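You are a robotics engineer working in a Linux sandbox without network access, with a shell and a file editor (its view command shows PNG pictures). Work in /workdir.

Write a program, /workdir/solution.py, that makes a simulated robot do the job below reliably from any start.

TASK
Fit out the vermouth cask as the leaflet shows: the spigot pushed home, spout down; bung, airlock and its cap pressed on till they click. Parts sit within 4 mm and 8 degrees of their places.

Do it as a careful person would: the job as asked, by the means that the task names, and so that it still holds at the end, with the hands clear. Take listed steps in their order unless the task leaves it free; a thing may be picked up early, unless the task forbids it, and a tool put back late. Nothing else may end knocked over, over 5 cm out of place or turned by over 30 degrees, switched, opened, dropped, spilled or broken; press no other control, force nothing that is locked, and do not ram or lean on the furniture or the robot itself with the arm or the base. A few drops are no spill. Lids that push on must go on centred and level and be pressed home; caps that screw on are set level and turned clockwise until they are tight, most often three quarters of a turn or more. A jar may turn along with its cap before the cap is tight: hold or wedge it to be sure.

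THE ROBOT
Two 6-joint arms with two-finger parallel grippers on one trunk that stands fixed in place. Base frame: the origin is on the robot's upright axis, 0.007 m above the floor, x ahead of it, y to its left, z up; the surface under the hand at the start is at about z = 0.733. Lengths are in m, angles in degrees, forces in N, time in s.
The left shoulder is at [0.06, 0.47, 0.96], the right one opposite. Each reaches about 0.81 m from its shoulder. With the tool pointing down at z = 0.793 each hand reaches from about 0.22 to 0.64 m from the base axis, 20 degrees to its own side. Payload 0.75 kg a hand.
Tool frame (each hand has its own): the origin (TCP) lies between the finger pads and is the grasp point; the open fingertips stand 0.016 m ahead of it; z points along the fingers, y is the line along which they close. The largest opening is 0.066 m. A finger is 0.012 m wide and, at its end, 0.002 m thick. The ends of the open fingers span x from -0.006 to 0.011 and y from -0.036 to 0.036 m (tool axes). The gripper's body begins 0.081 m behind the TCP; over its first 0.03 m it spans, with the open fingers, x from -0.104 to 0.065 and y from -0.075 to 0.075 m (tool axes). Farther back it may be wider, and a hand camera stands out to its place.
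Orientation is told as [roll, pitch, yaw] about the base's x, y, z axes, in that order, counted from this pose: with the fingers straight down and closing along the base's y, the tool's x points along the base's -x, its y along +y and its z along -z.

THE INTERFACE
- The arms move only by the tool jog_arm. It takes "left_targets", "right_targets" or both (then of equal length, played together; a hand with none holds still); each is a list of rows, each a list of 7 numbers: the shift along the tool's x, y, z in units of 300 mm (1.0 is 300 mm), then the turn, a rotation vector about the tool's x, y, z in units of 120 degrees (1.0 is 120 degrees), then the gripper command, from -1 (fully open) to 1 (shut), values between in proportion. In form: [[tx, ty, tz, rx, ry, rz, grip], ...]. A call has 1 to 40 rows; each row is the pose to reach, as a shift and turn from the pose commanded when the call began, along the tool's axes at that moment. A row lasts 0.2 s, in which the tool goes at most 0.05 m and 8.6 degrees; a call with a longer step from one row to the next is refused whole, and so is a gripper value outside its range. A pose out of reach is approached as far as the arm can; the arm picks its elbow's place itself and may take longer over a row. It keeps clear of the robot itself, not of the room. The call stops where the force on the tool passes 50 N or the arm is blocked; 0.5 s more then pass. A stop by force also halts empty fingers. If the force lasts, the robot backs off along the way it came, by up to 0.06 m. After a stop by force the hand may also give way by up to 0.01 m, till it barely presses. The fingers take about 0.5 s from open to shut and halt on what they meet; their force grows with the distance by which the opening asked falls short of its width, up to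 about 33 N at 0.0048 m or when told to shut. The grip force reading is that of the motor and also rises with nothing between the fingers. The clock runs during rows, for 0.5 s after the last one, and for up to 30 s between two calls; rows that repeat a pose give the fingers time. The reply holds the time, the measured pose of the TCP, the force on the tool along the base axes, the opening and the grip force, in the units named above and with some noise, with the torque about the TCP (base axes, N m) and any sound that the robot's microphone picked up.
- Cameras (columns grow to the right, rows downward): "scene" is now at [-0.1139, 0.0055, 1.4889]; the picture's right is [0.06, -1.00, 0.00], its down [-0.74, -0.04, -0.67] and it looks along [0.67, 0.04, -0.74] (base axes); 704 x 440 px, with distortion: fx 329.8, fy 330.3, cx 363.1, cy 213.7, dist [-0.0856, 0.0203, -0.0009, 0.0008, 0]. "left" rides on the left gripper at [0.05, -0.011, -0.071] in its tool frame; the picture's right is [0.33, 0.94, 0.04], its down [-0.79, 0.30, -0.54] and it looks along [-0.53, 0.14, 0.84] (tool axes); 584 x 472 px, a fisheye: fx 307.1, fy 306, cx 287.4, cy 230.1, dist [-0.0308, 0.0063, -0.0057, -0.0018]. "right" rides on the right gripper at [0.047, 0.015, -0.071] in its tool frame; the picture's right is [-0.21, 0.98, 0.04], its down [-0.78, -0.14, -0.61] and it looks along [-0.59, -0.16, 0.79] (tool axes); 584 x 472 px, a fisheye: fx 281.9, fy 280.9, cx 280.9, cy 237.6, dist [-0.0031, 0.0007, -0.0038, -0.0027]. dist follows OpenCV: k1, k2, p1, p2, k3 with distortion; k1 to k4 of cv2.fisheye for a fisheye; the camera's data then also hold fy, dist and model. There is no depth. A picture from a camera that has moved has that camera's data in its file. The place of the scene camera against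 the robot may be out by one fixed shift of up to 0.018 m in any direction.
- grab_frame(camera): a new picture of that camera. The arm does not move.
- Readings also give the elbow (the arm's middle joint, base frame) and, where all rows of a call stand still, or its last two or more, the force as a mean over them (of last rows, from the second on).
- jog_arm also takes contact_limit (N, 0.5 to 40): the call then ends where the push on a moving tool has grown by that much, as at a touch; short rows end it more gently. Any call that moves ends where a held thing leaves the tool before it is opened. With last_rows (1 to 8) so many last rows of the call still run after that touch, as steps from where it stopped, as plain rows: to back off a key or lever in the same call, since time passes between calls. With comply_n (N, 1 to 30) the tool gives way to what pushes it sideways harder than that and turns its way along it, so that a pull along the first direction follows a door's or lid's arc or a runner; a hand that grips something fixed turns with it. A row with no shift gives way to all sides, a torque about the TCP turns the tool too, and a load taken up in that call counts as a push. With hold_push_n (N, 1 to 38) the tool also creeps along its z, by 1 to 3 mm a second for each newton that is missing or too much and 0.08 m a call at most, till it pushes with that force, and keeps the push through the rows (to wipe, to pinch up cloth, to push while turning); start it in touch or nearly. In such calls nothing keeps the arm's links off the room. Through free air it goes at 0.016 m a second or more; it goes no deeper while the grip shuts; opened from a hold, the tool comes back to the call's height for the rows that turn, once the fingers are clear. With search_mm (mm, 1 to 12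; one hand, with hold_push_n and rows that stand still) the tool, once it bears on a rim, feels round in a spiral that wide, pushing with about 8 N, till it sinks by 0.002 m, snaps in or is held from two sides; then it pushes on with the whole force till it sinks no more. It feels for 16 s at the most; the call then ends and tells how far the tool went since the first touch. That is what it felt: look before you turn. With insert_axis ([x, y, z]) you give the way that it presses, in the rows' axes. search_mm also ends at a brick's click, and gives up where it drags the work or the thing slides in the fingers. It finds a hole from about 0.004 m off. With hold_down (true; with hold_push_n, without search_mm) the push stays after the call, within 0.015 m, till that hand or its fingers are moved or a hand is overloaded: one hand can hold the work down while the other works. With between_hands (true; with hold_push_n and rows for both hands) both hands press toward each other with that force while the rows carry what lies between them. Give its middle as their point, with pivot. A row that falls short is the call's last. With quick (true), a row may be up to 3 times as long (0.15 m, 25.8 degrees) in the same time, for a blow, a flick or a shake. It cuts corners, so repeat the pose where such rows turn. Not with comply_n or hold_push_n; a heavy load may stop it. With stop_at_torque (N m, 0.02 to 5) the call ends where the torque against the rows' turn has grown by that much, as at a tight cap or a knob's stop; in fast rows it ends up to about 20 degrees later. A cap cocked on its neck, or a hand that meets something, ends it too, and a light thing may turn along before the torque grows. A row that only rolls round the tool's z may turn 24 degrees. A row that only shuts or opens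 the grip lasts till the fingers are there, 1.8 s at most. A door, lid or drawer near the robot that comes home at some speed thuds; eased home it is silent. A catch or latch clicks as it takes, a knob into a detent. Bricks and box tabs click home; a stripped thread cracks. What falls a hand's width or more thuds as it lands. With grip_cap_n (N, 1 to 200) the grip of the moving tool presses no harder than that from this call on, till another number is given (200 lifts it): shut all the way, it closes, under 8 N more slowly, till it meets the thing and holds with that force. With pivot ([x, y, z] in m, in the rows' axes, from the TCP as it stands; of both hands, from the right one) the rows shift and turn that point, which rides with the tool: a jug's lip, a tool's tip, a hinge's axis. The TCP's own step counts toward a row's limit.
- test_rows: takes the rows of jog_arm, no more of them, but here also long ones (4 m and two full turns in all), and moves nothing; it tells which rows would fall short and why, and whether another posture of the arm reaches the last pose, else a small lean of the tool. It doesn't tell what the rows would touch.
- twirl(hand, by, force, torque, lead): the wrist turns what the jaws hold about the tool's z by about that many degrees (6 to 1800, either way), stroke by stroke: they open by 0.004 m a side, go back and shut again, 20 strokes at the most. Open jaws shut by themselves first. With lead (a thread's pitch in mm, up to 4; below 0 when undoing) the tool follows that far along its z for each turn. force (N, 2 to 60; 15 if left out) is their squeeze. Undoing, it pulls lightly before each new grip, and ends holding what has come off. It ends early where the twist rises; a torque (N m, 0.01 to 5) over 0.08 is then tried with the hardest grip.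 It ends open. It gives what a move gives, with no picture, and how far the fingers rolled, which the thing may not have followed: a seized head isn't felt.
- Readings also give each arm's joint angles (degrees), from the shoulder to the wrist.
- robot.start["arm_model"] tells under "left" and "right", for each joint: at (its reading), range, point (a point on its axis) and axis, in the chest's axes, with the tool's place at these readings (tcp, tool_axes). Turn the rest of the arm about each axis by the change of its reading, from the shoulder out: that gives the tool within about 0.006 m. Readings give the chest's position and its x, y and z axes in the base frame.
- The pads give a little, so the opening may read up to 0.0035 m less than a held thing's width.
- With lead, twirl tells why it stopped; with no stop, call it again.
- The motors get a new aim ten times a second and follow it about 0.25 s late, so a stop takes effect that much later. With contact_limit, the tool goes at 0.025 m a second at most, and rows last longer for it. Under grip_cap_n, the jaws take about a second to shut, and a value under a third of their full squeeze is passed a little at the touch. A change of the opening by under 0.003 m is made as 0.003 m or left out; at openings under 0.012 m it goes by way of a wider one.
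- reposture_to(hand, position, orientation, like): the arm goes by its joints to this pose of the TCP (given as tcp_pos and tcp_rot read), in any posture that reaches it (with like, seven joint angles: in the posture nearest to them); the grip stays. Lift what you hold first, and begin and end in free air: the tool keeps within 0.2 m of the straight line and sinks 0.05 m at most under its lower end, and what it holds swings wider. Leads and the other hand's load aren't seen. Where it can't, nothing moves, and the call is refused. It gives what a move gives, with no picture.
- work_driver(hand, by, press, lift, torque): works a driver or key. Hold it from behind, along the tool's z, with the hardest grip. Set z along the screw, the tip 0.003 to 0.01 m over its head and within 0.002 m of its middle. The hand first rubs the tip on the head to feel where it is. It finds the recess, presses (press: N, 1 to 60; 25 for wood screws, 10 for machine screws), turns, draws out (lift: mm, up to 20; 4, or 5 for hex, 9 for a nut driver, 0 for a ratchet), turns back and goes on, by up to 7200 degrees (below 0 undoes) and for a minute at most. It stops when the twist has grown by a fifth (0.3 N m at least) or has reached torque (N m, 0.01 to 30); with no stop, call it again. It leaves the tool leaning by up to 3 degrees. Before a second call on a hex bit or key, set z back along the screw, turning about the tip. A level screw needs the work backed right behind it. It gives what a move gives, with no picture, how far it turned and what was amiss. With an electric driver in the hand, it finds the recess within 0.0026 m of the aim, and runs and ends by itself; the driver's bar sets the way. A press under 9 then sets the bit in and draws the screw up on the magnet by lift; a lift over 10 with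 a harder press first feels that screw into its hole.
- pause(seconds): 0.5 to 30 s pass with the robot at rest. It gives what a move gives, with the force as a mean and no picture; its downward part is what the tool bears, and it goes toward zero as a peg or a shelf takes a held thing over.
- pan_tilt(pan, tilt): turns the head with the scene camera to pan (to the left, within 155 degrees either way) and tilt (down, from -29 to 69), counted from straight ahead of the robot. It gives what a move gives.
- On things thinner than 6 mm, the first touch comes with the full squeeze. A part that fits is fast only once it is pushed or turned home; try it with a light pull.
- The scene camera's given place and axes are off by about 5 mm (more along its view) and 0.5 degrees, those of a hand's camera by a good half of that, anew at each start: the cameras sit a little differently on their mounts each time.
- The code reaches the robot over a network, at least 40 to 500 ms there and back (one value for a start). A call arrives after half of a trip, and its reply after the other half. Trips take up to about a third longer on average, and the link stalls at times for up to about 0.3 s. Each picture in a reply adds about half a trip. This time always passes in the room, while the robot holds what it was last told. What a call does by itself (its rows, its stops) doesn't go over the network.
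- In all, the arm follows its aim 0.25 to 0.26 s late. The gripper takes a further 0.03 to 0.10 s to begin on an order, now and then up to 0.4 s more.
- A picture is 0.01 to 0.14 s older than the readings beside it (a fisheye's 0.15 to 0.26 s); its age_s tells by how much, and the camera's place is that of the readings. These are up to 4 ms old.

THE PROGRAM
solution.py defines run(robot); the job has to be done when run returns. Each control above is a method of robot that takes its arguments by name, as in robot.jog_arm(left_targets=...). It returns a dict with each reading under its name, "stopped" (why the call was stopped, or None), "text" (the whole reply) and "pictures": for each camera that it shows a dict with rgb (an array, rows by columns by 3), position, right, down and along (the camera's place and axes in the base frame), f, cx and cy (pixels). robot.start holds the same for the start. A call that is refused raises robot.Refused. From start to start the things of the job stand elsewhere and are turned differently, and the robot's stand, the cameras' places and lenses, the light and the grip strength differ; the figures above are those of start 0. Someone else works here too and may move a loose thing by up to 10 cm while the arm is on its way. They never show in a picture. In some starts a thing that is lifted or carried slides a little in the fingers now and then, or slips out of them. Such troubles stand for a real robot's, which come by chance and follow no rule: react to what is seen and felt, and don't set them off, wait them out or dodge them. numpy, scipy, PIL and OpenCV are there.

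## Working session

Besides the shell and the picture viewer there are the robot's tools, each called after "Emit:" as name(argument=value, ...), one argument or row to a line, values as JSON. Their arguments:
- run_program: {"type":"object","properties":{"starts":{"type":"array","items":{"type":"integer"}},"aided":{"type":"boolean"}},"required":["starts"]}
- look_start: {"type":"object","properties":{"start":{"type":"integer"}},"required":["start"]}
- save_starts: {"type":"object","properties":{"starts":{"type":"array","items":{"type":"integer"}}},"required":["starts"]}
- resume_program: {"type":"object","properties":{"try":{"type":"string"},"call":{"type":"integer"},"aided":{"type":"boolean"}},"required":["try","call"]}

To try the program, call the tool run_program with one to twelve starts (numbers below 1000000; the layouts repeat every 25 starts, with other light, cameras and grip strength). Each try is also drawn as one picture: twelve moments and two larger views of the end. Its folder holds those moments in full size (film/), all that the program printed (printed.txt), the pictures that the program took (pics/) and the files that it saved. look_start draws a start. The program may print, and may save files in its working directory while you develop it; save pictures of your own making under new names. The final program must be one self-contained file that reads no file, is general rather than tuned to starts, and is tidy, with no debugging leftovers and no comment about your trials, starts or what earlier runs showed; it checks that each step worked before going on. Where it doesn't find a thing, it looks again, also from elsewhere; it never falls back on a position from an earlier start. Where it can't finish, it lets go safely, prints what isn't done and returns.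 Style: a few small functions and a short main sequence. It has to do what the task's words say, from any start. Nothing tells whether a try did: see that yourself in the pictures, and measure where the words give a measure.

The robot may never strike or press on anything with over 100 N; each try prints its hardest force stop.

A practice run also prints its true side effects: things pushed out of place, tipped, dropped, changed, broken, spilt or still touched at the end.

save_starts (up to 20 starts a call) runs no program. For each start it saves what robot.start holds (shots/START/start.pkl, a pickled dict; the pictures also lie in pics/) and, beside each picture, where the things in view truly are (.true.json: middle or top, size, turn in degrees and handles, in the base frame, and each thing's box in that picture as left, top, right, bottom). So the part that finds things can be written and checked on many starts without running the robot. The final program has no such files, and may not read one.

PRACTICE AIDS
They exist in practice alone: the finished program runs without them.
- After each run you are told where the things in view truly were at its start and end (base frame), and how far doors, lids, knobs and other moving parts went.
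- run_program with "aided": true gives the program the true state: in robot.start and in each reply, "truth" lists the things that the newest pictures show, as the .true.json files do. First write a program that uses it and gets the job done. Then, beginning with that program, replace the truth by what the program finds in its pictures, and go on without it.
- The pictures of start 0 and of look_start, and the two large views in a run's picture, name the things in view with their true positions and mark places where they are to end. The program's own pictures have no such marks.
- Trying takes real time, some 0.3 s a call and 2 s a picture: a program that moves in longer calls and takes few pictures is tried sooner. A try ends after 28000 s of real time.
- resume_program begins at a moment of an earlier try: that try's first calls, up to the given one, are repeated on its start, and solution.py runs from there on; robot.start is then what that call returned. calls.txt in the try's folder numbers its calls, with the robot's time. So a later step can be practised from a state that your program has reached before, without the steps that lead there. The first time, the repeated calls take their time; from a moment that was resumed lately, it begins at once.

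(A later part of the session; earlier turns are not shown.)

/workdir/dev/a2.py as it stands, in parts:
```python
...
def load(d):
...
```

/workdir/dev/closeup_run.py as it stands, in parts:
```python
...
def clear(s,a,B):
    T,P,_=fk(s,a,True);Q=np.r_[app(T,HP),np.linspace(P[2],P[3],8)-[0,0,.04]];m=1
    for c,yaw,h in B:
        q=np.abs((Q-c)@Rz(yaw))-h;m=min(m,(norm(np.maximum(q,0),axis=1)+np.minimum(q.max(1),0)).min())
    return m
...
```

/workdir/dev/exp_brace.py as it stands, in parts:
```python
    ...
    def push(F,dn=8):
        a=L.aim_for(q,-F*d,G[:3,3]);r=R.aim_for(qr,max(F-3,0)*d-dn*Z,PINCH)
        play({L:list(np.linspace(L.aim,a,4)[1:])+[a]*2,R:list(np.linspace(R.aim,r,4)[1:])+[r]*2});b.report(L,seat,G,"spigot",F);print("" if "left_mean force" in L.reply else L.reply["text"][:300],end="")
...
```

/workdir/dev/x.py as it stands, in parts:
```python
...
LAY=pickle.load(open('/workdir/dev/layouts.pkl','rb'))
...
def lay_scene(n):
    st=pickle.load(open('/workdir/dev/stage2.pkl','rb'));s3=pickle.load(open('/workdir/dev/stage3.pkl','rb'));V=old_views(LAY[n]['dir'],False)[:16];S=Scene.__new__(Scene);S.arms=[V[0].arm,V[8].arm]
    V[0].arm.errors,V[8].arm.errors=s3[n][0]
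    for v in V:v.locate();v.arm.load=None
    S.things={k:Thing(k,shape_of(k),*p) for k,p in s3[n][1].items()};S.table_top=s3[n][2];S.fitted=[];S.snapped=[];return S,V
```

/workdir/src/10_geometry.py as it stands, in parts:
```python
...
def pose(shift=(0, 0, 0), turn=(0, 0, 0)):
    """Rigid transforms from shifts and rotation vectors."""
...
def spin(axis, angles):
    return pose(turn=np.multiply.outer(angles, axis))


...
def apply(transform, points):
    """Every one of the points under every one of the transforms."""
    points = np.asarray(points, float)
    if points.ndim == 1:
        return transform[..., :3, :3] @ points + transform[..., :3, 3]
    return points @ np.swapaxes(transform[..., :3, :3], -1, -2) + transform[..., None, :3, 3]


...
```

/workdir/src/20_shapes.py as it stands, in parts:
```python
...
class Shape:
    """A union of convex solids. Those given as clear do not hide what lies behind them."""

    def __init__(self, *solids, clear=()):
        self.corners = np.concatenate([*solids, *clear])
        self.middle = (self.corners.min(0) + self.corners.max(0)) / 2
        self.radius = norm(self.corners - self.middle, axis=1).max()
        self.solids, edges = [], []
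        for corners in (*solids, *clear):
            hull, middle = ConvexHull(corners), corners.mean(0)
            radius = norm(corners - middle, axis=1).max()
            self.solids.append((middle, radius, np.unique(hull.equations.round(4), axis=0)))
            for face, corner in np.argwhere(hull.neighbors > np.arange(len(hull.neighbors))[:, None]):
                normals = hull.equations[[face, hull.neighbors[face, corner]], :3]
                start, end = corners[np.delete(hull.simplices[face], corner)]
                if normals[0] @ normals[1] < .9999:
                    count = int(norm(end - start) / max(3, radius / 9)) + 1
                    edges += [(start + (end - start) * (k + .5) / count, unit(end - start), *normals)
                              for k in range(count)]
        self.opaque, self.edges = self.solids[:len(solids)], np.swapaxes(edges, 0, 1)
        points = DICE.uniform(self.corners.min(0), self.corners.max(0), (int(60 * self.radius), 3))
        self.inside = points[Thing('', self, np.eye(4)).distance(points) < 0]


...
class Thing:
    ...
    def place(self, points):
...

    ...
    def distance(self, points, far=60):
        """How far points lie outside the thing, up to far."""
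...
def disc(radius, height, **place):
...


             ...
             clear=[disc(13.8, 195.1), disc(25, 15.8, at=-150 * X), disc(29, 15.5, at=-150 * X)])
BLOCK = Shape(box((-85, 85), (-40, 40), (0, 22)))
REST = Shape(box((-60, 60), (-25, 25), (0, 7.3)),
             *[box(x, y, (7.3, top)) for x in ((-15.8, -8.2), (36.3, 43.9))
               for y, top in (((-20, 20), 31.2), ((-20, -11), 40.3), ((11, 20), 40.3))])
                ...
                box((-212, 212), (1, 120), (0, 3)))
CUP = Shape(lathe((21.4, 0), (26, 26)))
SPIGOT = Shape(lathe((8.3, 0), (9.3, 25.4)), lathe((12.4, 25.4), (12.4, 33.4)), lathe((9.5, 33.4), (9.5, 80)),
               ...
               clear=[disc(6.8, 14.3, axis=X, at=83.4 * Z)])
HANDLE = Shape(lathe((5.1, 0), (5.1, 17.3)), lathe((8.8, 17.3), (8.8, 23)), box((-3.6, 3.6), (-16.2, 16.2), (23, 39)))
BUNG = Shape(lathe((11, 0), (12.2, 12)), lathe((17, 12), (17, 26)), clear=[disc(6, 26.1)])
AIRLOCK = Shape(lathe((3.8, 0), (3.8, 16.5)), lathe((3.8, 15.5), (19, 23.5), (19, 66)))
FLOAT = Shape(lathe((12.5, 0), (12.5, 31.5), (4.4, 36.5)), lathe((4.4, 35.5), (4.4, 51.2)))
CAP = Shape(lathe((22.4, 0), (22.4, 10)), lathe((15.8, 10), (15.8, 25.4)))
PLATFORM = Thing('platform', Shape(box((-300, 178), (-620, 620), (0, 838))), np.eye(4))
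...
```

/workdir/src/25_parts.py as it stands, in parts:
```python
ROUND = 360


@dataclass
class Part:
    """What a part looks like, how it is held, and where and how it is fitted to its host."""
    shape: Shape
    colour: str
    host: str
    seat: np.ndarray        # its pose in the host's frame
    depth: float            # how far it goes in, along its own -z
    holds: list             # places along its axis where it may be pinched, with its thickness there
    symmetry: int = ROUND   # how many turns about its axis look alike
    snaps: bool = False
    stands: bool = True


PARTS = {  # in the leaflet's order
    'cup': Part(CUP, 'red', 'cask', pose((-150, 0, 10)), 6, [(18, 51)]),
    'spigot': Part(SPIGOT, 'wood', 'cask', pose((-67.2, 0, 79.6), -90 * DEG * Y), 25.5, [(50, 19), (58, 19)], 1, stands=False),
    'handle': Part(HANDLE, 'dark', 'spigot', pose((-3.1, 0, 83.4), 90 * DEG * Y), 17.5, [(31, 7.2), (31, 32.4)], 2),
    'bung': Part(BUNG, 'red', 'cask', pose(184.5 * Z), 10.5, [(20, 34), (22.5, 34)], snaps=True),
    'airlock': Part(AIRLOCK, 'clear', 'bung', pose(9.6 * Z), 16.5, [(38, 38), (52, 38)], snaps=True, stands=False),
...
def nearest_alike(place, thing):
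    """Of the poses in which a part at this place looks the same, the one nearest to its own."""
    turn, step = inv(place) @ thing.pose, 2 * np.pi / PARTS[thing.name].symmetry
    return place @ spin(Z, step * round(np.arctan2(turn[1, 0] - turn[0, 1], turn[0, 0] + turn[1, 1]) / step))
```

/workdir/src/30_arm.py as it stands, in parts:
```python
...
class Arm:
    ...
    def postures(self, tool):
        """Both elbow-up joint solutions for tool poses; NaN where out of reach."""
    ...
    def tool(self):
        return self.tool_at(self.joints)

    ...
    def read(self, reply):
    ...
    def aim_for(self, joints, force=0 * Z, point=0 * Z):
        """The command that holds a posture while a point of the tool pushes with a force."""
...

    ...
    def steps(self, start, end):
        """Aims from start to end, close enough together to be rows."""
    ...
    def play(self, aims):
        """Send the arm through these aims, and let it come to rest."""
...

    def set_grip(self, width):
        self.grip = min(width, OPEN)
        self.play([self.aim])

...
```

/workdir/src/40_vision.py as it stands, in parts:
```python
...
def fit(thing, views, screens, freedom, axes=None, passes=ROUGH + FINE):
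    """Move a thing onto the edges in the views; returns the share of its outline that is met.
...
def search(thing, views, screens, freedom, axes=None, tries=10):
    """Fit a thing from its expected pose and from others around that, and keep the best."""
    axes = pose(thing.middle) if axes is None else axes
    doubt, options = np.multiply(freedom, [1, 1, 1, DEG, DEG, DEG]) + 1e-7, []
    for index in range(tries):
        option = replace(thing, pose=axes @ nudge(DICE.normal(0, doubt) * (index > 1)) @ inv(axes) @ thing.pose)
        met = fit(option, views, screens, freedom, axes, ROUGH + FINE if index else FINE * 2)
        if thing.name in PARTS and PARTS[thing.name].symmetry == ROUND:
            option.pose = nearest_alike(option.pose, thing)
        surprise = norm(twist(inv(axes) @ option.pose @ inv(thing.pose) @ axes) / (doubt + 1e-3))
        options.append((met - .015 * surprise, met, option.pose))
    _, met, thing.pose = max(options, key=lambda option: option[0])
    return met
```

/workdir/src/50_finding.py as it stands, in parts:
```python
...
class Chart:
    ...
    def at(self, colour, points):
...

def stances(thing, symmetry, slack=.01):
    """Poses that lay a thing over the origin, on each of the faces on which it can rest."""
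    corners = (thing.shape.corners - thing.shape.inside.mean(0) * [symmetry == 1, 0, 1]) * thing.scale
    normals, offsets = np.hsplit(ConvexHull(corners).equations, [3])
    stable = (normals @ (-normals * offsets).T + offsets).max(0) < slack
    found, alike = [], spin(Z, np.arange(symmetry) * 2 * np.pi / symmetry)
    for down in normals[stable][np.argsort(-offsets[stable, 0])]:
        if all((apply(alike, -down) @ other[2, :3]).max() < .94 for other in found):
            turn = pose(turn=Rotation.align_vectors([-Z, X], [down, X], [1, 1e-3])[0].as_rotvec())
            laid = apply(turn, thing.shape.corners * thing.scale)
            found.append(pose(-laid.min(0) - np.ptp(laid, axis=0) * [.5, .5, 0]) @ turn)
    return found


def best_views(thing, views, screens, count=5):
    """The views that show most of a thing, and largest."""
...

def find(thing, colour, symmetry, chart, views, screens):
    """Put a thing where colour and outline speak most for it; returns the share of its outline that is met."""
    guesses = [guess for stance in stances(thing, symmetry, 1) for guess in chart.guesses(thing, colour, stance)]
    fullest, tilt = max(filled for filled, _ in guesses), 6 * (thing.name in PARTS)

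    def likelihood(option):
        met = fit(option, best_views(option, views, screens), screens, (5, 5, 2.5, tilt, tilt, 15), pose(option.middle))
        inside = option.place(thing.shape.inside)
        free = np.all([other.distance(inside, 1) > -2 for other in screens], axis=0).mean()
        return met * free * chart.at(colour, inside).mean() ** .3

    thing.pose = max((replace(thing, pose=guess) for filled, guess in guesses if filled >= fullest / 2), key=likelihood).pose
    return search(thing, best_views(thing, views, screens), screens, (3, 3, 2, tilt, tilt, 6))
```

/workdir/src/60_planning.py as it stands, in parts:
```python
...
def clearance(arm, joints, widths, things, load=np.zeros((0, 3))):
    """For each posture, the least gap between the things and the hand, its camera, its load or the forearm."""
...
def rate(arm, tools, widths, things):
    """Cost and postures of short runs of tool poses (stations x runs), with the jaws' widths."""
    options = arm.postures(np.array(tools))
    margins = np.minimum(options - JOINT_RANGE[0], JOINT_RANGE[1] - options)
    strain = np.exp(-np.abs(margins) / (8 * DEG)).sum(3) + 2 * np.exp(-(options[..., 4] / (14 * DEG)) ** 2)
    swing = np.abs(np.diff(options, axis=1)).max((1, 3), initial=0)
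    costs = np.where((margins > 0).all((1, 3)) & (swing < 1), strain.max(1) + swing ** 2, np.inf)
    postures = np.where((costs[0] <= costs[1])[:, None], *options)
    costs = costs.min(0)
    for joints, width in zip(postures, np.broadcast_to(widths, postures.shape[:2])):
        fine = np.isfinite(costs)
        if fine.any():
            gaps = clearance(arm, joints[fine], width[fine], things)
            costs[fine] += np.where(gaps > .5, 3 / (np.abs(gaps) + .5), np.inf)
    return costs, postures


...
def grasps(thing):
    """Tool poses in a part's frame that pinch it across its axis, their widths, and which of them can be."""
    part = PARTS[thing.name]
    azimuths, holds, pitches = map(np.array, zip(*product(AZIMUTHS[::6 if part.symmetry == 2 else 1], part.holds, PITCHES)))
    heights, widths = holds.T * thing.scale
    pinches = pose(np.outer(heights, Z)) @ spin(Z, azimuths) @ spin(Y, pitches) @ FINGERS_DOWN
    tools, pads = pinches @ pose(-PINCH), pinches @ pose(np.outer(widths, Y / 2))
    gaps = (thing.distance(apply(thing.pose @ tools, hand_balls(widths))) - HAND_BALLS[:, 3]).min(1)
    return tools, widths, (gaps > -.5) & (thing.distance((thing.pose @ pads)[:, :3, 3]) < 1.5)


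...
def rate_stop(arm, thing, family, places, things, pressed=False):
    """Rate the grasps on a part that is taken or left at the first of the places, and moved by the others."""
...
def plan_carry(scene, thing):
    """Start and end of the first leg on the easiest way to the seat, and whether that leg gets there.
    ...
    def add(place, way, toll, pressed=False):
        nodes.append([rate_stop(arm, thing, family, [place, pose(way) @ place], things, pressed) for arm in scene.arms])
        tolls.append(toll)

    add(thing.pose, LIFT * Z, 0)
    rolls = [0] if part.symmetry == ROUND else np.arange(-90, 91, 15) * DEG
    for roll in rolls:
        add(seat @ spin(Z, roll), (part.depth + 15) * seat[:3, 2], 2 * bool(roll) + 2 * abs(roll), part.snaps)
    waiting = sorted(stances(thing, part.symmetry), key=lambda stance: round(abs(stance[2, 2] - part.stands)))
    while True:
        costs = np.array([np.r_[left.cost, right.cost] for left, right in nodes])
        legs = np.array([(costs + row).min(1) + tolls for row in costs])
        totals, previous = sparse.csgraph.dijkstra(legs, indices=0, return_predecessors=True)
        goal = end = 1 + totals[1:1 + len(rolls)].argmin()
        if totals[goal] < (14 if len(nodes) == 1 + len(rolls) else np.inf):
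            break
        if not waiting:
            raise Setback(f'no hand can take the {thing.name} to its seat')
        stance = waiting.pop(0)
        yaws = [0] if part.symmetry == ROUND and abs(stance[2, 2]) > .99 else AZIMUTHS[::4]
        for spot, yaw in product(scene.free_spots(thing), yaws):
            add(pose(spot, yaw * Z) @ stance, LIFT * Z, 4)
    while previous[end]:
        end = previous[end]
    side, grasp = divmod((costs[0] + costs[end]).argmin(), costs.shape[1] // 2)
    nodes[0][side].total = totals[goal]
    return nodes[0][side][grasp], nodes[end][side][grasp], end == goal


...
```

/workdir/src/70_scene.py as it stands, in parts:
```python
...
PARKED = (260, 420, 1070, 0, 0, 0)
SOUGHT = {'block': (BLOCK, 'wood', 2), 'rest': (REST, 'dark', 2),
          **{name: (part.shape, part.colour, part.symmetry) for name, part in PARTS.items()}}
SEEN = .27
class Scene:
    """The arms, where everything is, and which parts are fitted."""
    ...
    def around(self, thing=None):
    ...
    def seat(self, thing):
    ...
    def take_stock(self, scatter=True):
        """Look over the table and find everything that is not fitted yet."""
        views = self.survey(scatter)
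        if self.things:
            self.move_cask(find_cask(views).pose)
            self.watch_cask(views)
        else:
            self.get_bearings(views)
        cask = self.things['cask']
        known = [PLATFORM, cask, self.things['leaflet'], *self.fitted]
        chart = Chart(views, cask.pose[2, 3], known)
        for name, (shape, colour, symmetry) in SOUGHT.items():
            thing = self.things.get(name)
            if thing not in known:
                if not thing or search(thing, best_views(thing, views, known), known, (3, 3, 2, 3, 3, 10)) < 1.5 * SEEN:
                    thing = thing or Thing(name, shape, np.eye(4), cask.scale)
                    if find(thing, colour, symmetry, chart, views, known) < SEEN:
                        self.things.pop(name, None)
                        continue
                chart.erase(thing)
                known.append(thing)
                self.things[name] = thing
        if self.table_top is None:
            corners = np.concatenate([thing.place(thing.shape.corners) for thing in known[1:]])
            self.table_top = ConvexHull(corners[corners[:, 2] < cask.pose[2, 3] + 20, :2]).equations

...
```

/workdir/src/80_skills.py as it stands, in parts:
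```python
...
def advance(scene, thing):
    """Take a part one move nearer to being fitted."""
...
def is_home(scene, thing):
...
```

```bash
cd /workdir; python3 - <<'E'
import re
def sub(f,a,b):
    s=open(f).read();assert s.count(a)==1,(f,a,s.count(a));open(f,'w').write(s.replace(a,b))
f='src/50_finding.py'
sub(f,'''def stances(thing, symmetry, slack=.01):
    """Poses that lay a thing over the origin, on each of the faces on which it can rest."""
    corners = (thing.shape.corners - thing.shape.inside.mean(0) * [symmetry == 1, 0, 1]) * thing.scale
''','''def stances(thing, slack=.01):
    """Poses that lay a thing over the origin, on each of the faces on which it can rest."""
    alike, found = thing.shape.alike, []
    corners = (thing.shape.corners - thing.shape.inside.mean(0) * [len(alike) == 1, 0, 1]) * thing.scale
''')
sub(f,'''    found, alike = [], spin(Z, np.arange(symmetry) * 2 * np.pi / symmetry)
''','')
sub(f,"[-Z, X], [down, X], [1, 1e-3]","[-Z, X], [down, (3, 2, 1)], [1, 1e-6]")
s=open(f).read();s=s[:s.index('def find(thing')]+'''def search_lying(thing, views, screens, level, freedom):
    """Search for a thing on the table. It is taken to lie flat, unless leaning fits clearly better."""
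    met = search(thing, views, screens, freedom)
    ups = np.concatenate([apply(thing.shape.alike, stance[2, :3]) for stance in stances(thing)]) @ thing.pose[:3, :3].T
    flat = replace(thing, pose=pose(thing.middle, np.cross(ups[ups[:, 2].argmax()], Z)) @ pose(-thing.middle) @ thing.pose)
    flat.pose[2, 3] += level - flat.place(flat.shape.corners)[:, 2].min()
    flat_met = search(flat, views, screens, (3, 3, 1, 0, 0, 3), tries=6)
    if flat_met > .85 * met:
        thing.pose = flat.pose
    return max(met, flat_met)


def find(thing, colour, chart, views, screens):
    """Put a thing where colour and outline speak most for it."""
    guesses = [guess for stance in stances(thing, 1) for guess in chart.guesses(thing, colour, stance)]
    fullest, tilt = max(filled for filled, _ in guesses), 6 * (thing.name in PARTS)

    def likelihood(option):
        met = fit(option, best_views(option, views, screens), screens, (5, 5, 2.5, tilt, tilt, 15), pose(option.middle))
        inside = option.place(thing.shape.inside)
        free = np.all([other.distance(inside, 1) > -2 for other in screens], axis=0).mean()
        return met * free * chart.at(colour, inside).mean() ** .3

    thing.pose = max((replace(thing, pose=guess) for filled, guess in guesses if filled >= fullest / 2), key=likelihood).pose
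    return search_lying(thing, best_views(thing, views, screens), screens, chart.corner[2], (3, 3, 2, tilt, tilt, 6))


''';open(f,'w').write(s)
f='src/20_shapes.py'
sub(f,'''    """A union of convex solids. Those given as clear do not hide what lies behind them."""

    def __init__(self, *solids, clear=()):
''','''    """A union of convex solids, which looks alike in so many turns about its z axis.

    Solids given as clear do not hide what lies behind them."""

    def __init__(self, *solids, clear=(), turns=1):
        self.turns, self.alike = turns, spin(Z, np.arange(turns) * 2 * np.pi / turns)
''')
sub(f,"HOOPS = ","ROUND = 360\nHOOPS = ")
sub(f,"(-40, 40), (0, 22)))","(-40, 40), (0, 22)), turns=2)")
sub(f,"(26, 26)))","(26, 26)), turns=ROUND)")
sub(f,"(23, 39)))","(23, 39)),\n               turns=2)")
sub(f,"clear=[disc(6, 26.1)])","clear=[disc(6, 26.1)], turns=ROUND)")
sub(f,"(19, 66)))","(19, 66)), turns=ROUND)")
sub(f,"(4.4, 51.2)))","(4.4, 51.2)), turns=ROUND)")
sub(f,"(15.8, 25.4)))","(15.8, 25.4)), turns=ROUND)")
f='src/25_parts.py'
sub(f,"ROUND = 360\n\n\n","")
sub(f,"    symmetry: int = ROUND   # how many turns about its axis look alike\n","")
sub(f,"(58, 19)], 1, stands","(58, 19)], stands")
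sub(f,"(31, 32.4)], 2)","(31, 32.4)])")
sub(f,"PARTS[thing.name].symmetry","thing.shape.turns")
sub(f,"a part at this","a thing at this")
f='src/40_vision.py'
sub(f,'''        if thing.name in PARTS and PARTS[thing.name].symmetry == ROUND:
            option.pose''','''        option.pose''')
f='src/60_planning.py'
s=open(f).read().replace('PARTS[thing.name].symmetry','thing.shape.turns').replace('stances(thing, part.symmetry)','stances(thing)').replace('part.symmetry','thing.shape.turns');open(f,'w').write(s)
f='src/70_scene.py'
sub(f,'''SOUGHT = {'block': (BLOCK, 'wood', 2), 'rest': (REST, 'dark', 2),
          **{name: (part.shape, part.colour, part.symmetry) for name, part in PARTS.items()}}''','''SOUGHT = {'block': (BLOCK, 'wood'), 'rest': (REST, 'dark'), **{name: (part.shape, part.colour) for name, part in PARTS.items()}}''')
sub(f,"(shape, colour, symmetry) in","(shape, colour) in")
sub(f,"find(thing, colour, symmetry, chart","find(thing, colour, chart")
f='src/30_arm.py'
sub(f,'''    def set_grip(''','''    def push(self, force, point=0 * Z):
        """Bear with a force on whatever stops this point of the tool."""
        self.heading = np.zeros(6)
        self.play(self.steps(self.aim, self.aim_for(self.joints, force, point)))

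    def set_grip(''')
E
cat >> dev/x.py <<'E'
E
cat > dev/ed.py <<'E'
def sub(f,a,b):
    import glob
    f=glob.glob('/workdir/src/%s*'%f)[0] if len(f)<4 else f
    s=open(f).read();assert s.count(a)==1,(f,a,s.count(a));open(f,'w').write(s.replace(a,b))
E
cd dev; time python3 c7.py
```

```text
 0 blo 76 res 67 cup 80 spi 56 han 72 bun 82 air 38 flo 60 cap 74 31s
 1 blo 75 res 66 cup 80 spi 56 han 74 bun 85 air 46 flo 72 cap 72 32s
 2 blo 81 res 64 cup 76 spi 56 han 68 bun 80 air 37 flo 61 cap 76 32s
 3 blo 88 res 59 cup 71 spi 58 han 73 bun 85 air 41 flo 74 cap 73 34s
 4 blo 78 res 58 cup 81 spi 48 han 63 bun 82 air 42 flo 67 cap 70 33s
 5 blo 81 res 63 cup 83 spi 48 han 67 bun 79 air 52 flo 65 cap 72 29s
 6 blo 88 res 69 cup 85 spi 58 han 72 bun 83 air 43 flo 74 cap 74 34s
 7 blo 87 res 65 cup 79 spi 61 han 73 bun 85 air 45 flo 76 cap 78 37s
 8 blo 86 res 66 cup 80 spi 65 han 69 bun 79 air 43 flo 75 cap 73 32s
 9 blo 85 res 65 cup 77 spi 66 han 71 bun 83 air 44 flo 70 cap 75 35s
10 blo 87 res 57 cup 79 spi 47 han 72 bun 86 air 40 flo 73 cap 80 31s
11 blo 68 res 61 cup 78 spi 52 han 71 bun 80 air 35 flo 52 cap 74 31s
12 blo 83 res 62 cup 82 spi 51 han 69 bun 82 air 40 flo 65 cap 71 32s
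13 blo 75 res 67 cup 86 spi 58 han 67 bun 84 air 34 flo 67 cap 77 31s
14 blo 72 res 64 cup 88 spi 53 han 67 bun 78 air 43 flo 63 cap 72 32s
15 blo 84 res 66 cup 78 spi 53 han 66 bun 81 air 39 flo 68 cap 72 31s
17 blo 89 res 71 cup 81 spi 62 han 69 bun 83 air 40 flo 71 cap 74 33s
18 blo 86 res 66 cup 77 spi 51 han 70 bun 83 air 42 flo 79 cap 69 34s
19 blo 83 res 66 cup 79 spi 52 han 76 bun 83 air 48 flo 76 cap 76 35s
20 blo 87 res 66 cup 76 spi 57 han 67 bun 85 air 43 flo 74 cap 72 35s
21 blo 64 res 70 cup 76 spi 57 han 61 bun 77 air 38 flo 63 cap 76 32s
22 blo 80 res 65 cup 84 spi 61 han 74 bun 81 air 47 flo 63 cap 77 34s
23 blo 77 res 64 cup 84 spi 47 han 70 bun 83 air 42 flo 61 cap 77 31s
24 blo 67 res 61 cup 79 spi 51 han 70 bun 81 air 44 flo 64 cap 76 31s
real	6m35.071s
user	12m39.787s
sys	0m16.416s
```

```bash
cd /workdir/dev; cat > mock.py <<'E'
# kinematic dry run of the skills on the stored layouts
from x import *
import x,traceback
from multiprocessing import Pool
def job(n):
    S,V=lay_scene(n);log=[];cur={}
    def follow(a,path):
        path=np.array(path);things=[t for t in S.around(a.load) if t is not cur['t']]
        g=clearance(a,path,a.width,things).min()
        if g<0: log.append('GAP%.0f'%g)
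        if (path<JOINT_RANGE[0]-4*DEG).any() or (path>JOINT_RANGE[1]+4*DEG).any(): log.append('RANGE')
        if np.abs(np.diff(np.r_[[a.joints],path],axis=0)).max()>25*DEG: log.append('JUMP')
        a.reading=path[-1]-a.offset
        if a.load: a.load.pose=a.tool@a.grasp
    def set_grip(a,w):
        a.grip=min(w,OPEN);a.width=a.grip if w else cur['w']
    Arm.follow=follow;Arm.set_grip=set_grip;Arm.look=lambda a:None;Scene.watch=lambda *a,**k:0;Scene.watch_cask=lambda *a:0
    def push(a,f,p=0): a.snaps_heard+=norm(f)>9
    Arm.push=push
    def take_(scene,thing,stop):
        cur['w']=stop.width;T=thing.pose@stop.tool;log.append('%s%.0f/%.0f'%(stop.arm.side[0].upper(),stop.cost,np.arccos(-T[2,2]*.99999)/DEG));take0(scene,thing,stop)
    def wrap(f,c):
        def g(scene,thing,stop):
            T=stop.place@stop.tool;log.append('%s%.0f/%.0f'%(c,stop.cost,np.arccos(-T[2,2]*.99999)/DEG)+('e%.0f'%(stop.lifted[2]/DEG) if c=='>' and PARTS[thing.name].snaps else ''));f(scene,thing,stop)
        return g
    x.take=take_;x.insert=wrap(insert0,'>');x.set_down=wrap(down0,'_')
    for a in S.arms: a.snaps_heard=0;a.grip=OPEN
    out='%2d'%n;t0=time.time()
    for name in PARTS:
        t=cur['t']=S.things[name];log.clear()
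        try:
            for _ in range(7):
                if is_home(S,t): break
                advance(S,t)
        except Setback as e:
            log.append('FAIL '+str(e))
            for a in S.arms: a.load=None;a.reading=a.postures(pose((300,400*a.sign,1070))@FINGERS_DOWN)[0]
        t.pose=S.seat(t);S.fitted.append(t);out+=' | %s %s'%(name[:3],' '.join(log))
    print(out,'%.0fs'%(time.time()-t0),flush=True)
take0,insert0,down0=take,insert,set_down
if __name__=='__main__': Pool(2).map(job,[int(a) for a in sys.argv[1:]] or sorted(LAY),1)
E
time python3 mock.py
```

```text
< truncated: earlier output is in /tmp/bash_jobs.1000/b936628a40c1/stdout >
 can take the float to its seat | cap FAIL no hand can take the cap to its seat 43s
13 | cup FAIL no hand can take the cup to its seat | spi FAIL no hand can take the spigot to its seat | han FAIL no hand can take the handle to its seat | bun FAIL no hand can take the bung to its seat | air FAIL no hand can take the airlock to its seat | flo FAIL no hand can take the float to its seat | cap FAIL no hand can take the cap to its seat 43s
12 | cup FAIL no hand can take the cup to its seat | spi FAIL no hand can take the spigot to its seat | han FAIL no hand can take the handle to its seat | bun FAIL no hand can take the bung to its seat | air FAIL no hand can take the airlock to its seat | flo FAIL no hand can take the float to its seat | cap FAIL no hand can take the cap to its seat 49s
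15 | cup FAIL no hand can take the cup to its seat | spi FAIL no hand can take the spigot to its seat | han FAIL no hand can take the handle to its seat | bun FAIL no hand can take the bung to its seat | air FAIL no hand can take the airlock to its seat | flo FAIL no hand can take the float to its seat | cap FAIL no hand can take the cap to its seat 48s
14 | cup FAIL no hand can take the cup to its seat | spi FAIL no hand can take the spigot to its seat | han FAIL no hand can take the handle to its seat | bun FAIL no hand can take the bung to its seat | air FAIL no hand can take the airlock to its seat | flo FAIL no hand can take the float to its seat | cap FAIL no hand can take the cap to its seat 54s
17 | cup FAIL no hand can take the cup to its seat | spi FAIL no hand can take the spigot to its seat | han FAIL no hand can take the handle to its seat | bun FAIL no hand can take the bung to its seat | air FAIL no hand can take the airlock to its seat | flo FAIL no hand can take the float to its seat | cap FAIL no hand can take the cap to its seat 40s
18 | cup FAIL no hand can take the cup to its seat | spi FAIL no hand can take the spigot to its seat | han FAIL no hand can take the handle to its seat | bun FAIL no hand can take the bung to its seat | air FAIL no hand can take the airlock to its seat | flo FAIL no hand can take the float to its seat | cap FAIL no hand can take the cap to its seat 49s
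19 | cup FAIL no hand can take the cup to its seat | spi FAIL no hand can take the spigot to its seat | han FAIL no hand can take the handle to its seat | bun FAIL no hand can take the bung to its seat | air FAIL no hand can take the airlock to its seat | flo FAIL no hand can take the float to its seat | cap FAIL no hand can take the cap to its seat 36s
20 | cup FAIL no hand can take the cup to its seat | spi FAIL no hand can take the spigot to its seat | han FAIL no hand can take the handle to its seat | bun FAIL no hand can take the bung to its seat | air FAIL no hand can take the airlock to its seat | flo FAIL no hand can take the float to its seat | cap FAIL no hand can take the cap to its seat 38s
22 | cup FAIL no hand can take the cup to its seat | spi FAIL no hand can take the spigot to its seat | han FAIL no hand can take the handle to its seat | bun FAIL no hand can take the bung to its seat | air FAIL no hand can take the airlock to its seat | flo FAIL no hand can take the float to its seat | cap FAIL no hand can take the cap to its seat 39s
21 | cup FAIL no hand can take the cup to its seat | spi FAIL no hand can take the spigot to its seat | han FAIL no hand can take the handle to its seat | bun FAIL no hand can take the bung to its seat | air FAIL no hand can take the airlock to its seat | flo FAIL no hand can take the float to its seat | cap FAIL no hand can take the cap to its seat 64s
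23 | cup FAIL no hand can take the cup to its seat | spi FAIL no hand can take the spigot to its seat | han FAIL no hand can take the handle to its seat | bun FAIL no hand can take the bung to its seat | air FAIL no hand can take the airlock to its seat | flo FAIL no hand can take the float to its seat | cap FAIL no hand can take the cap to its seat 34s
Still running in the background as job /tmp/bash_jobs.1000/b936628a40c1 (pid 4763).
```

```bash
kill -- -$(cat /tmp/bash_jobs.1000/b936628a40c1/pid) 2>/dev/null; cd /workdir/dev; cat > t.py <<'E'
from x import *
S,V=lay_scene(0)
for n in PARTS:
    t=S.things[n];fam=grasps(t);print(n,fam[2].sum(),len(fam[2]),[np.isfinite(rate_stop(a,t,fam,[t.pose,pose(LIFT*Z)@t.pose],S.around(t)).cost).sum() for a in S.arms])
print([t.name for t in S.around()]);print(S.things['table'].pose,S.things['table'].shape.corners)
E
python3 t.py
```

```text
cup 648 648 [np.int64(12), np.int64(0)]
spigot 595 1296 [np.int64(17), np.int64(0)]
handle 88 216 [np.int64(18), np.int64(0)]
bung 1296 1296 [np.int64(0), np.int64(24)]
airlock 1296 1296 [np.int64(0), np.int64(29)]
float 1200 1296 [np.int64(0), np.int64(2)]
cap 816 1296 [np.int64(0), np.int64(24)]
['platform', 'cask', 'leaflet', 'table', 'block', 'rest', 'cup', 'spigot', 'handle', 'bung', 'airlock', 'float', 'cap']
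[[  1.    0.    0.    0. ]
 [  0.    1.    0.    0. ]
 [  0.    0.    1.  735.9]
 [  0.    0.    0.    1. ]] [[    0. -1000.   -50.]
 [    0. -1000.     0.]
 [    0.  1000.   -50.]
 [    0.  1000.     0.]
 [ 1000. -1000.   -50.]
 [ 1000. -1000.     0.]
 [ 1000.  1000.   -50.]
 [ 1000.  1000.     0.]]
```

```bash
cd /workdir/dev; cat > t.py <<'E'
from x import *
S,V=lay_scene(0)
for n in PARTS:
    t=S.things[n];fam=grasps(t);seat=S.seat(t);print(n,seat[:3,3],[np.sort(rate_stop(a,t,fam,[seat,seat@pose(30*Z)],S.around(t)).cost)[:4] for a in S.arms]);t.pose=seat
legs=np.array([[1,3.],[3,np.inf]]);print(sparse.csgraph.dijkstra(legs, indices=0, return_predecessors=True))
S,V=lay_scene(0)
print(plan_carry(S,S.things['cup']))
E
python3 t.py 2>&1 | tail -30
```

```text
cup [367.8 -27.7 745.5] [array([inf, inf, inf, inf]), array([1.6, inf, inf, inf])]
spigot [446.5 -33.5 811.8] [array([1.1, 1.2, 1.3, 1.3]), array([1.1, 1.1, 1.1, 1.2])]
handle [367.3 -27.7 808.8] [array([1.8, 2. , inf, inf]), array([1. , 1. , 1.1, 1.2])]
bung [510.4 -38.1 911.7] [array([inf, inf, inf, inf]), array([inf, inf, inf, inf])]
airlock [510.4 -38.1 920.9] [array([inf, inf, inf, inf]), array([inf, inf, inf, inf])]
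float [510.4 -38.1 945.2] [array([inf, inf, inf, inf]), array([inf, inf, inf, inf])]
cap [510.4 -38.1 977.1] [array([inf, inf, inf, inf]), array([inf, inf, inf, inf])]
(array([0., 3.]), array([-9999,     0], dtype=int32))
Traceback (most recent call last):
  File "/workdir/dev/t.py", line 7, in <module>
    print(plan_carry(S,S.things['cup']))
          ~~~~~~~~~~^^^^^^^^^^^^^^^^^^^
  File "/workdir/src/60_planning.py", line 127, in plan_carry
    raise Setback(f'no hand can take the {thing.name} to its seat')
x.Setback: no hand can take the cup to its seat
```

```bash
cd /workdir/dev; cat > t.py <<'E'
from x import *
S,V=lay_scene(0)
for n in ('cup','bung'):
  t=S.things[n];tools,w,ok=grasps(t);seat=S.seat(t)
  for a in S.arms:
    q=a.postures(seat@tools);inr=((q>JOINT_RANGE[0])&(q<JOINT_RANGE[1])).all(-1);print(n,a.side,np.isfinite(q[0,:,0]).sum(),inr.sum(1))
    print({o.name:(clearance(a,q[inr],np.tile(w,(2,1))[inr]+PLAY,[o])>.5).sum() for o in S.around(t)})
print(HAND_BALLS[:35])
E
python3 t.py 2>&1 | sed 's/np.int64//g'| tail -50
```

```text
cup left 310 [192 156]
{'platform': (302), 'cask': (150), 'leaflet': (348), 'table': (257), 'block': (348), 'rest': (348), 'spigot': (348), 'handle': (316), 'bung': (348), 'airlock': (348), 'float': (348), 'cap': (348)}
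cup right 390 [244 204]
{'platform': (388), 'cask': (160), 'leaflet': (448), 'table': (336), 'block': (442), 'rest': (448), 'spigot': (448), 'handle': (448), 'bung': (448), 'airlock': (393), 'float': (448), 'cap': (441)}
bung left 299 [201 204]
{'platform': (405), 'cask': (267), 'leaflet': (405), 'table': (405), 'block': (405), 'rest': (405), 'cup': (405), 'spigot': (405), 'handle': (405), 'airlock': (405), 'float': (405), 'cap': (405)}
bung right 451 [363 361]
{'platform': (724), 'cask': (478), 'leaflet': (724), 'table': (724), 'block': (724), 'rest': (724), 'cup': (724), 'spigot': (724), 'handle': (724), 'airlock': (724), 'float': (724), 'cap': (724)}
[[ -0.5   1.   15.5   1. ]
 [ -2.6   2.1   9.4   1.8]
 [ -4.6   3.2   3.4   2.5]
 [ -6.7   4.4  -2.7   3.2]
 [ -8.8   5.5  -8.8   4. ]
 [-10.8   6.6 -14.8   4.8]
 [-12.9   7.8 -20.9   5.5]
 [-14.9   8.9 -26.9   6.2]
 [-17.   10.  -33.    7. ]
 [  6.    1.   15.5   1. ]
 [  7.9   2.1   9.4   1.8]
 [  9.8   3.2   3.4   2.5]
 [ 11.6   4.4  -2.7   3.2]
 [ 13.5   5.5  -8.8   4. ]
 [ 15.4   6.6 -14.8   4.8]
 [ 17.2   7.8 -20.9   5.5]
 [ 19.1   8.9 -26.9   6.2]
 [ 21.   10.  -33.    7. ]
 [  2.5   1.   15.5   1. ]
 [  2.4   3.    9.2   2.5]
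 [  2.4   5.    2.9   4. ]
 [  2.3   7.   -3.4   5.5]
 [  2.2   9.   -9.8   7. ]
 [  2.2  11.  -16.1   8.5]
 [  2.1  13.  -22.4  10. ]
 [  2.1  15.  -28.7  11.5]
 [  2.   17.  -35.   13. ]
 [ -9.   16.  -45.   15. ]
 [ -9.   16.  -62.   15. ]
 [ 14.   16.  -45.   15. ]
 [ 14.   16.  -62.   15. ]
 [ -0.5  -1.   15.5   1. ]
 [ -2.6  -2.1   9.4   1.8]
 [ -4.6  -3.2   3.4   2.5]
 [ -6.7  -4.4  -2.7   3.2]]
```

```bash
cd /workdir/dev; python3 - <<'E'
from ed import *
sub('60',"postures = np.where((costs[0] <= costs[1])[:, None], *options)","postures = np.where((costs[0] <= costs[1])[:, None], *np.nan_to_num(options))")
E
time timeout 550 python3 mock.py 2>&1 | sed 's/no hand can take the//; s/to its seat//' | sort -n
```

```text
                                        ~~~~^^^^^^^
                             ~~~~~~~~~~~^^^^^^^^^^^^^^^^^^^^^^^^^^^^^^^^^^^^^^^^^^^^^^^^^^^^^
                          ~~~~~~~~~~^^^^^^^^^^^^^^
                    ~~~~^^^^^^^^^^^^^^^
           ~~~~~~~~~~~~~~^^^^^^^
           ~~~~~~~~~~~~~~~~~~~~~~~~~~~~~~~~~~~~~~~~~~~~~~~~~~~~~~~^^
    advance(S,t)
    if __name__=='__main__': Pool(2).map(job,[int(a) for a in sys.argv[1:]] or sorted(LAY),1)
    raise self._value
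    result = (True, func(*args, **kwds))
    return Stop(self.arm, self.place, *(ways[index] for ways in list(vars(self).values())[2:]))
    return Stop(self.arm, self.place, *(ways[index] for ways in list(vars(self).values())[2:]))
    return list(map(*args))
    return nodes[0][side][grasp], nodes[end][side][grasp], end == goal
    return self._map_async(func, iterable, mapstar, chunksize).get()
    start, end, arrives = plan_carry(scene, thing)
    ~~~~~~~^^^^^
  File "/workdir/dev/mock.py", line 34, in job
  File "/workdir/dev/mock.py", line 41, in <module>
  File "/workdir/src/60_planning.py", line 136, in plan_carry
  File "/workdir/src/60_planning.py", line 85, in <genexpr>
  File "/workdir/src/60_planning.py", line 85, in __getitem__
  File "/workdir/src/80_skills.py", line 85, in advance
"""
"""
IndexError: invalid index to scalar variable.
IndexError: invalid index to scalar variable.
The above exception was the direct cause of the following exception:
Traceback (most recent call last):
Traceback (most recent call last):
multiprocessing.pool.RemoteTraceback: 
real	0m4.953s
user	0m8.170s
sys	0m0.240s
```

```bash
cd /workdir/dev; python3 - <<'E'
from ed import *
sub('60',"    nodes[0][side].total = totals[goal]\n","")
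E
time timeout 550 python3 mock.py 2>&1 | sed 's/no hand can take the//g; s/to its seat//g' | sort -n | tail -24
```

```text
 0 | cup L1/20 >2/20 | spi L2/19 >1/20 L4/61 L2/36 | han L1/10 >1/10 | bun R1/40 >2/40e73 | air R1/21 >2/70e89 | flo R1/30 >5/30 | cap R1/40 >2/40e64 4s
 1 | cup R1/10 >2/10 | spi L3/12 >3/61 | han L1/0 >1/0 | bun R1/30 >2/30e68 | air R1/8 >3/90e103 | flo R1/30 >5/30 | cap L1/30 >2/30e56 4s
 2 | cup R1/10 >3/10 | spi L1/9 >2/61 L1/25 | han R1/20 >1/20 | bun L1/10 >2/10e73 | air R1/21 >2/70e77 | flo R2/50 >4/50 | cap L1/20 >2/20e75 5s
 3 | cup L1/10 >1/10 | spi L1/9 >2/61 L2/36 | han L1/0 >1/0 | bun R1/0 _1/0 L1/20 >2/20e74 | air R3/24 >5/90e48 | flo L1/10 >3/10 | cap L2/40 >2/40e86 6s
 4 | cup FAIL  cup  | spi L2/9 >1/18 L4/46 | han R1/30 >2/30 L2/10 | bun R1/40 >3/40e54 | air R1/13 >3/80e86 | flo L1/0 >3/0 | cap L1/20 >1/20e84 8s
 5 | cup L1/10 >2/10 | spi L1/9 >1/18 L5/48 | han R1/30 >1/30 | bun R1/40 >3/40e56 | air R1/12 >3/80e85 | flo L1/0 >3/0 | cap L2/40 >2/40e99 6s
 6 | cup L1/10 >1/10 | spi L2/9 >2/31 L3/33 | han R1/20 >1/20 | bun R1/40 >4/40e49 | air R2/28 >3/70e74 | flo R1/50 >3/50 | cap L1/20 >2/20e69 4s
 7 | cup L1/0 >3/0 | spi L1/9 >2/31 L3/18 | han R1/20 >2/20 | bun R1/40 >3/40e53 | air R2/22 >3/70e80 | flo R1/50 >3/50 | cap L2/30 >1/30e87 5s
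 8 | cup L1/10 >1/10 | spi L1/9 >2/46 L2/20 | han L1/10 >2/10 | bun R1/0 _1/0 L1/10 >1/10e80 | air R3/41 _2/41 L2/31 >2/60e114 | flo L1/10 >2/10 | cap R1/0 _1/0 L1/20 >1/20e78 14s
 9 | cup L1/10 >1/10 | spi L1/25 >1/46 | han R1/40 >2/40 | bun L1/20 >2/20e75 | air L3/24 >3/90e110 | flo L1/10 >3/10 | cap R2/40 _1/40 L1/30 >2/30e76 8s
10 | cup L1/10 >1/10 | spi L1/9 >1/18 L4/61 | han R1/30 >2/30 | bun L1/30 >2/30e64 | air R2/22 >4/90e66 | flo L1/40 >4/40 | cap R1/30 _1/30 L1/40 >2/40e67 6s
11 | cup L1/10 >1/10 | spi L3/17 >1/18 L4/52 L1/25 | han R1/20 >1/20 | bun R2/50 >4/50e46 | air FAIL  airlock  | flo L1/10 >3/10 | cap R2/50 >6/50e31 12s
12 | cup L1/10 >1/10 | spi L1/9 >2/61 L2/25 | han R0/0 >1/0 | bun R1/40 >2/40e66 | air R2/25 >3/80e95 | flo R1/40 >4/40 | cap R1/40 >3/40e55 6s
13 | cup L1/10 >1/10 | spi L2/9 >2/46 L2/20 | han R2/40 >2/40 | bun L1/20 >2/20e80 | air R1/7 >5/90e51 | flo FAIL  float  | cap L1/20 >2/20e69 11s
14 | cup L1/10 >1/10 | spi L2/19 >2/62 L2/18 | han R4/50 GAP-2 _3/50 L3/10 >1/10 | bun R1/30 >2/30e79 | air R4/25 >4/80e115 | flo R1/40 >4/40 | cap R1/30 >2/30e70 6s
15 | cup L1/10 >1/10 | spi L2/9 >1/31 L3/33 | han L1/10 >1/10 | bun R1/10 _1/10 L1/10 >2/10e85 | air L2/13 >3/80e132 | flo R2/40 _1/40 L1/0 >3/0 | cap L2/40 >2/40e106 9s
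17 | cup L1/10 >1/10 | spi L2/19 >1/25 L3/41 L1/25 | han R1/10 >1/10 | bun R1/40 >3/40e51 | air R1/8 >4/90e87 | flo R1/50 >3/50 | cap R2/50 >3/50e54 6s
18 | cup L1/10 >1/10 | spi L3/17 >2/61 L2/41 | han R0/0 >1/0 | bun R1/30 >2/30e67 | air R2/31 >2/60e90 | flo R1/30 >3/30 | cap R1/40 >2/40e69 6s
19 | cup L1/10 >2/10 | spi L4/31 _2/31 L2/9 >1/18 R4/41 L1/20 | han R0/0 >1/0 | bun R1/30 >2/30e67 | air R1/12 >3/80e99 | flo R1/30 >4/30 | cap R1/40 >2/40e70 7s
20 | cup R1/10 FAIL no clear way for the right arm | spi L2/15 >3/75 | han R1/10 >1/10 | bun R1/40 >3/40e63 | air R1/12 >3/80e92 | flo R1/40 >3/40 | cap L1/30 >2/30e66 6s
21 | cup L1/10 >2/10 FAIL no clear way for the left arm | spi L2/9 >1/31 L3/18 | han R1/30 >2/30 | bun L1/10 >1/10e90 | air R1/12 >3/80e64 | flo R2/60 >4/60 | cap FAIL  cap  12s
22 | cup R1/30 >2/30 | spi L2/19 >2/62 | han R1/30 >2/30 | bun R8/60 >5/60e44 | air R1/7 >4/90e64 | flo L1/30 >3/30 | cap L1/40 >2/40e70 4s
23 | cup R1/20 >2/20 | spi L2/9 >1/18 L7/61 | han R1/20 >1/20 | bun R2/50 >3/50e61 | air FAIL  airlock  | flo R1/50 >4/50 | cap L1/40 >2/40e68 10s
24 | cup L1/20 >2/20 | spi L5/24 >2/62 L2/31 | han R1/10 >2/10 | bun R5/30 >4/30e47 | air R2/21 >2/70e83 | flo L1/30 >4/30 | cap R1/40 >3/40e53 5s
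real	1m26.422s
user	2m49.534s
sys	0m0.851s
```

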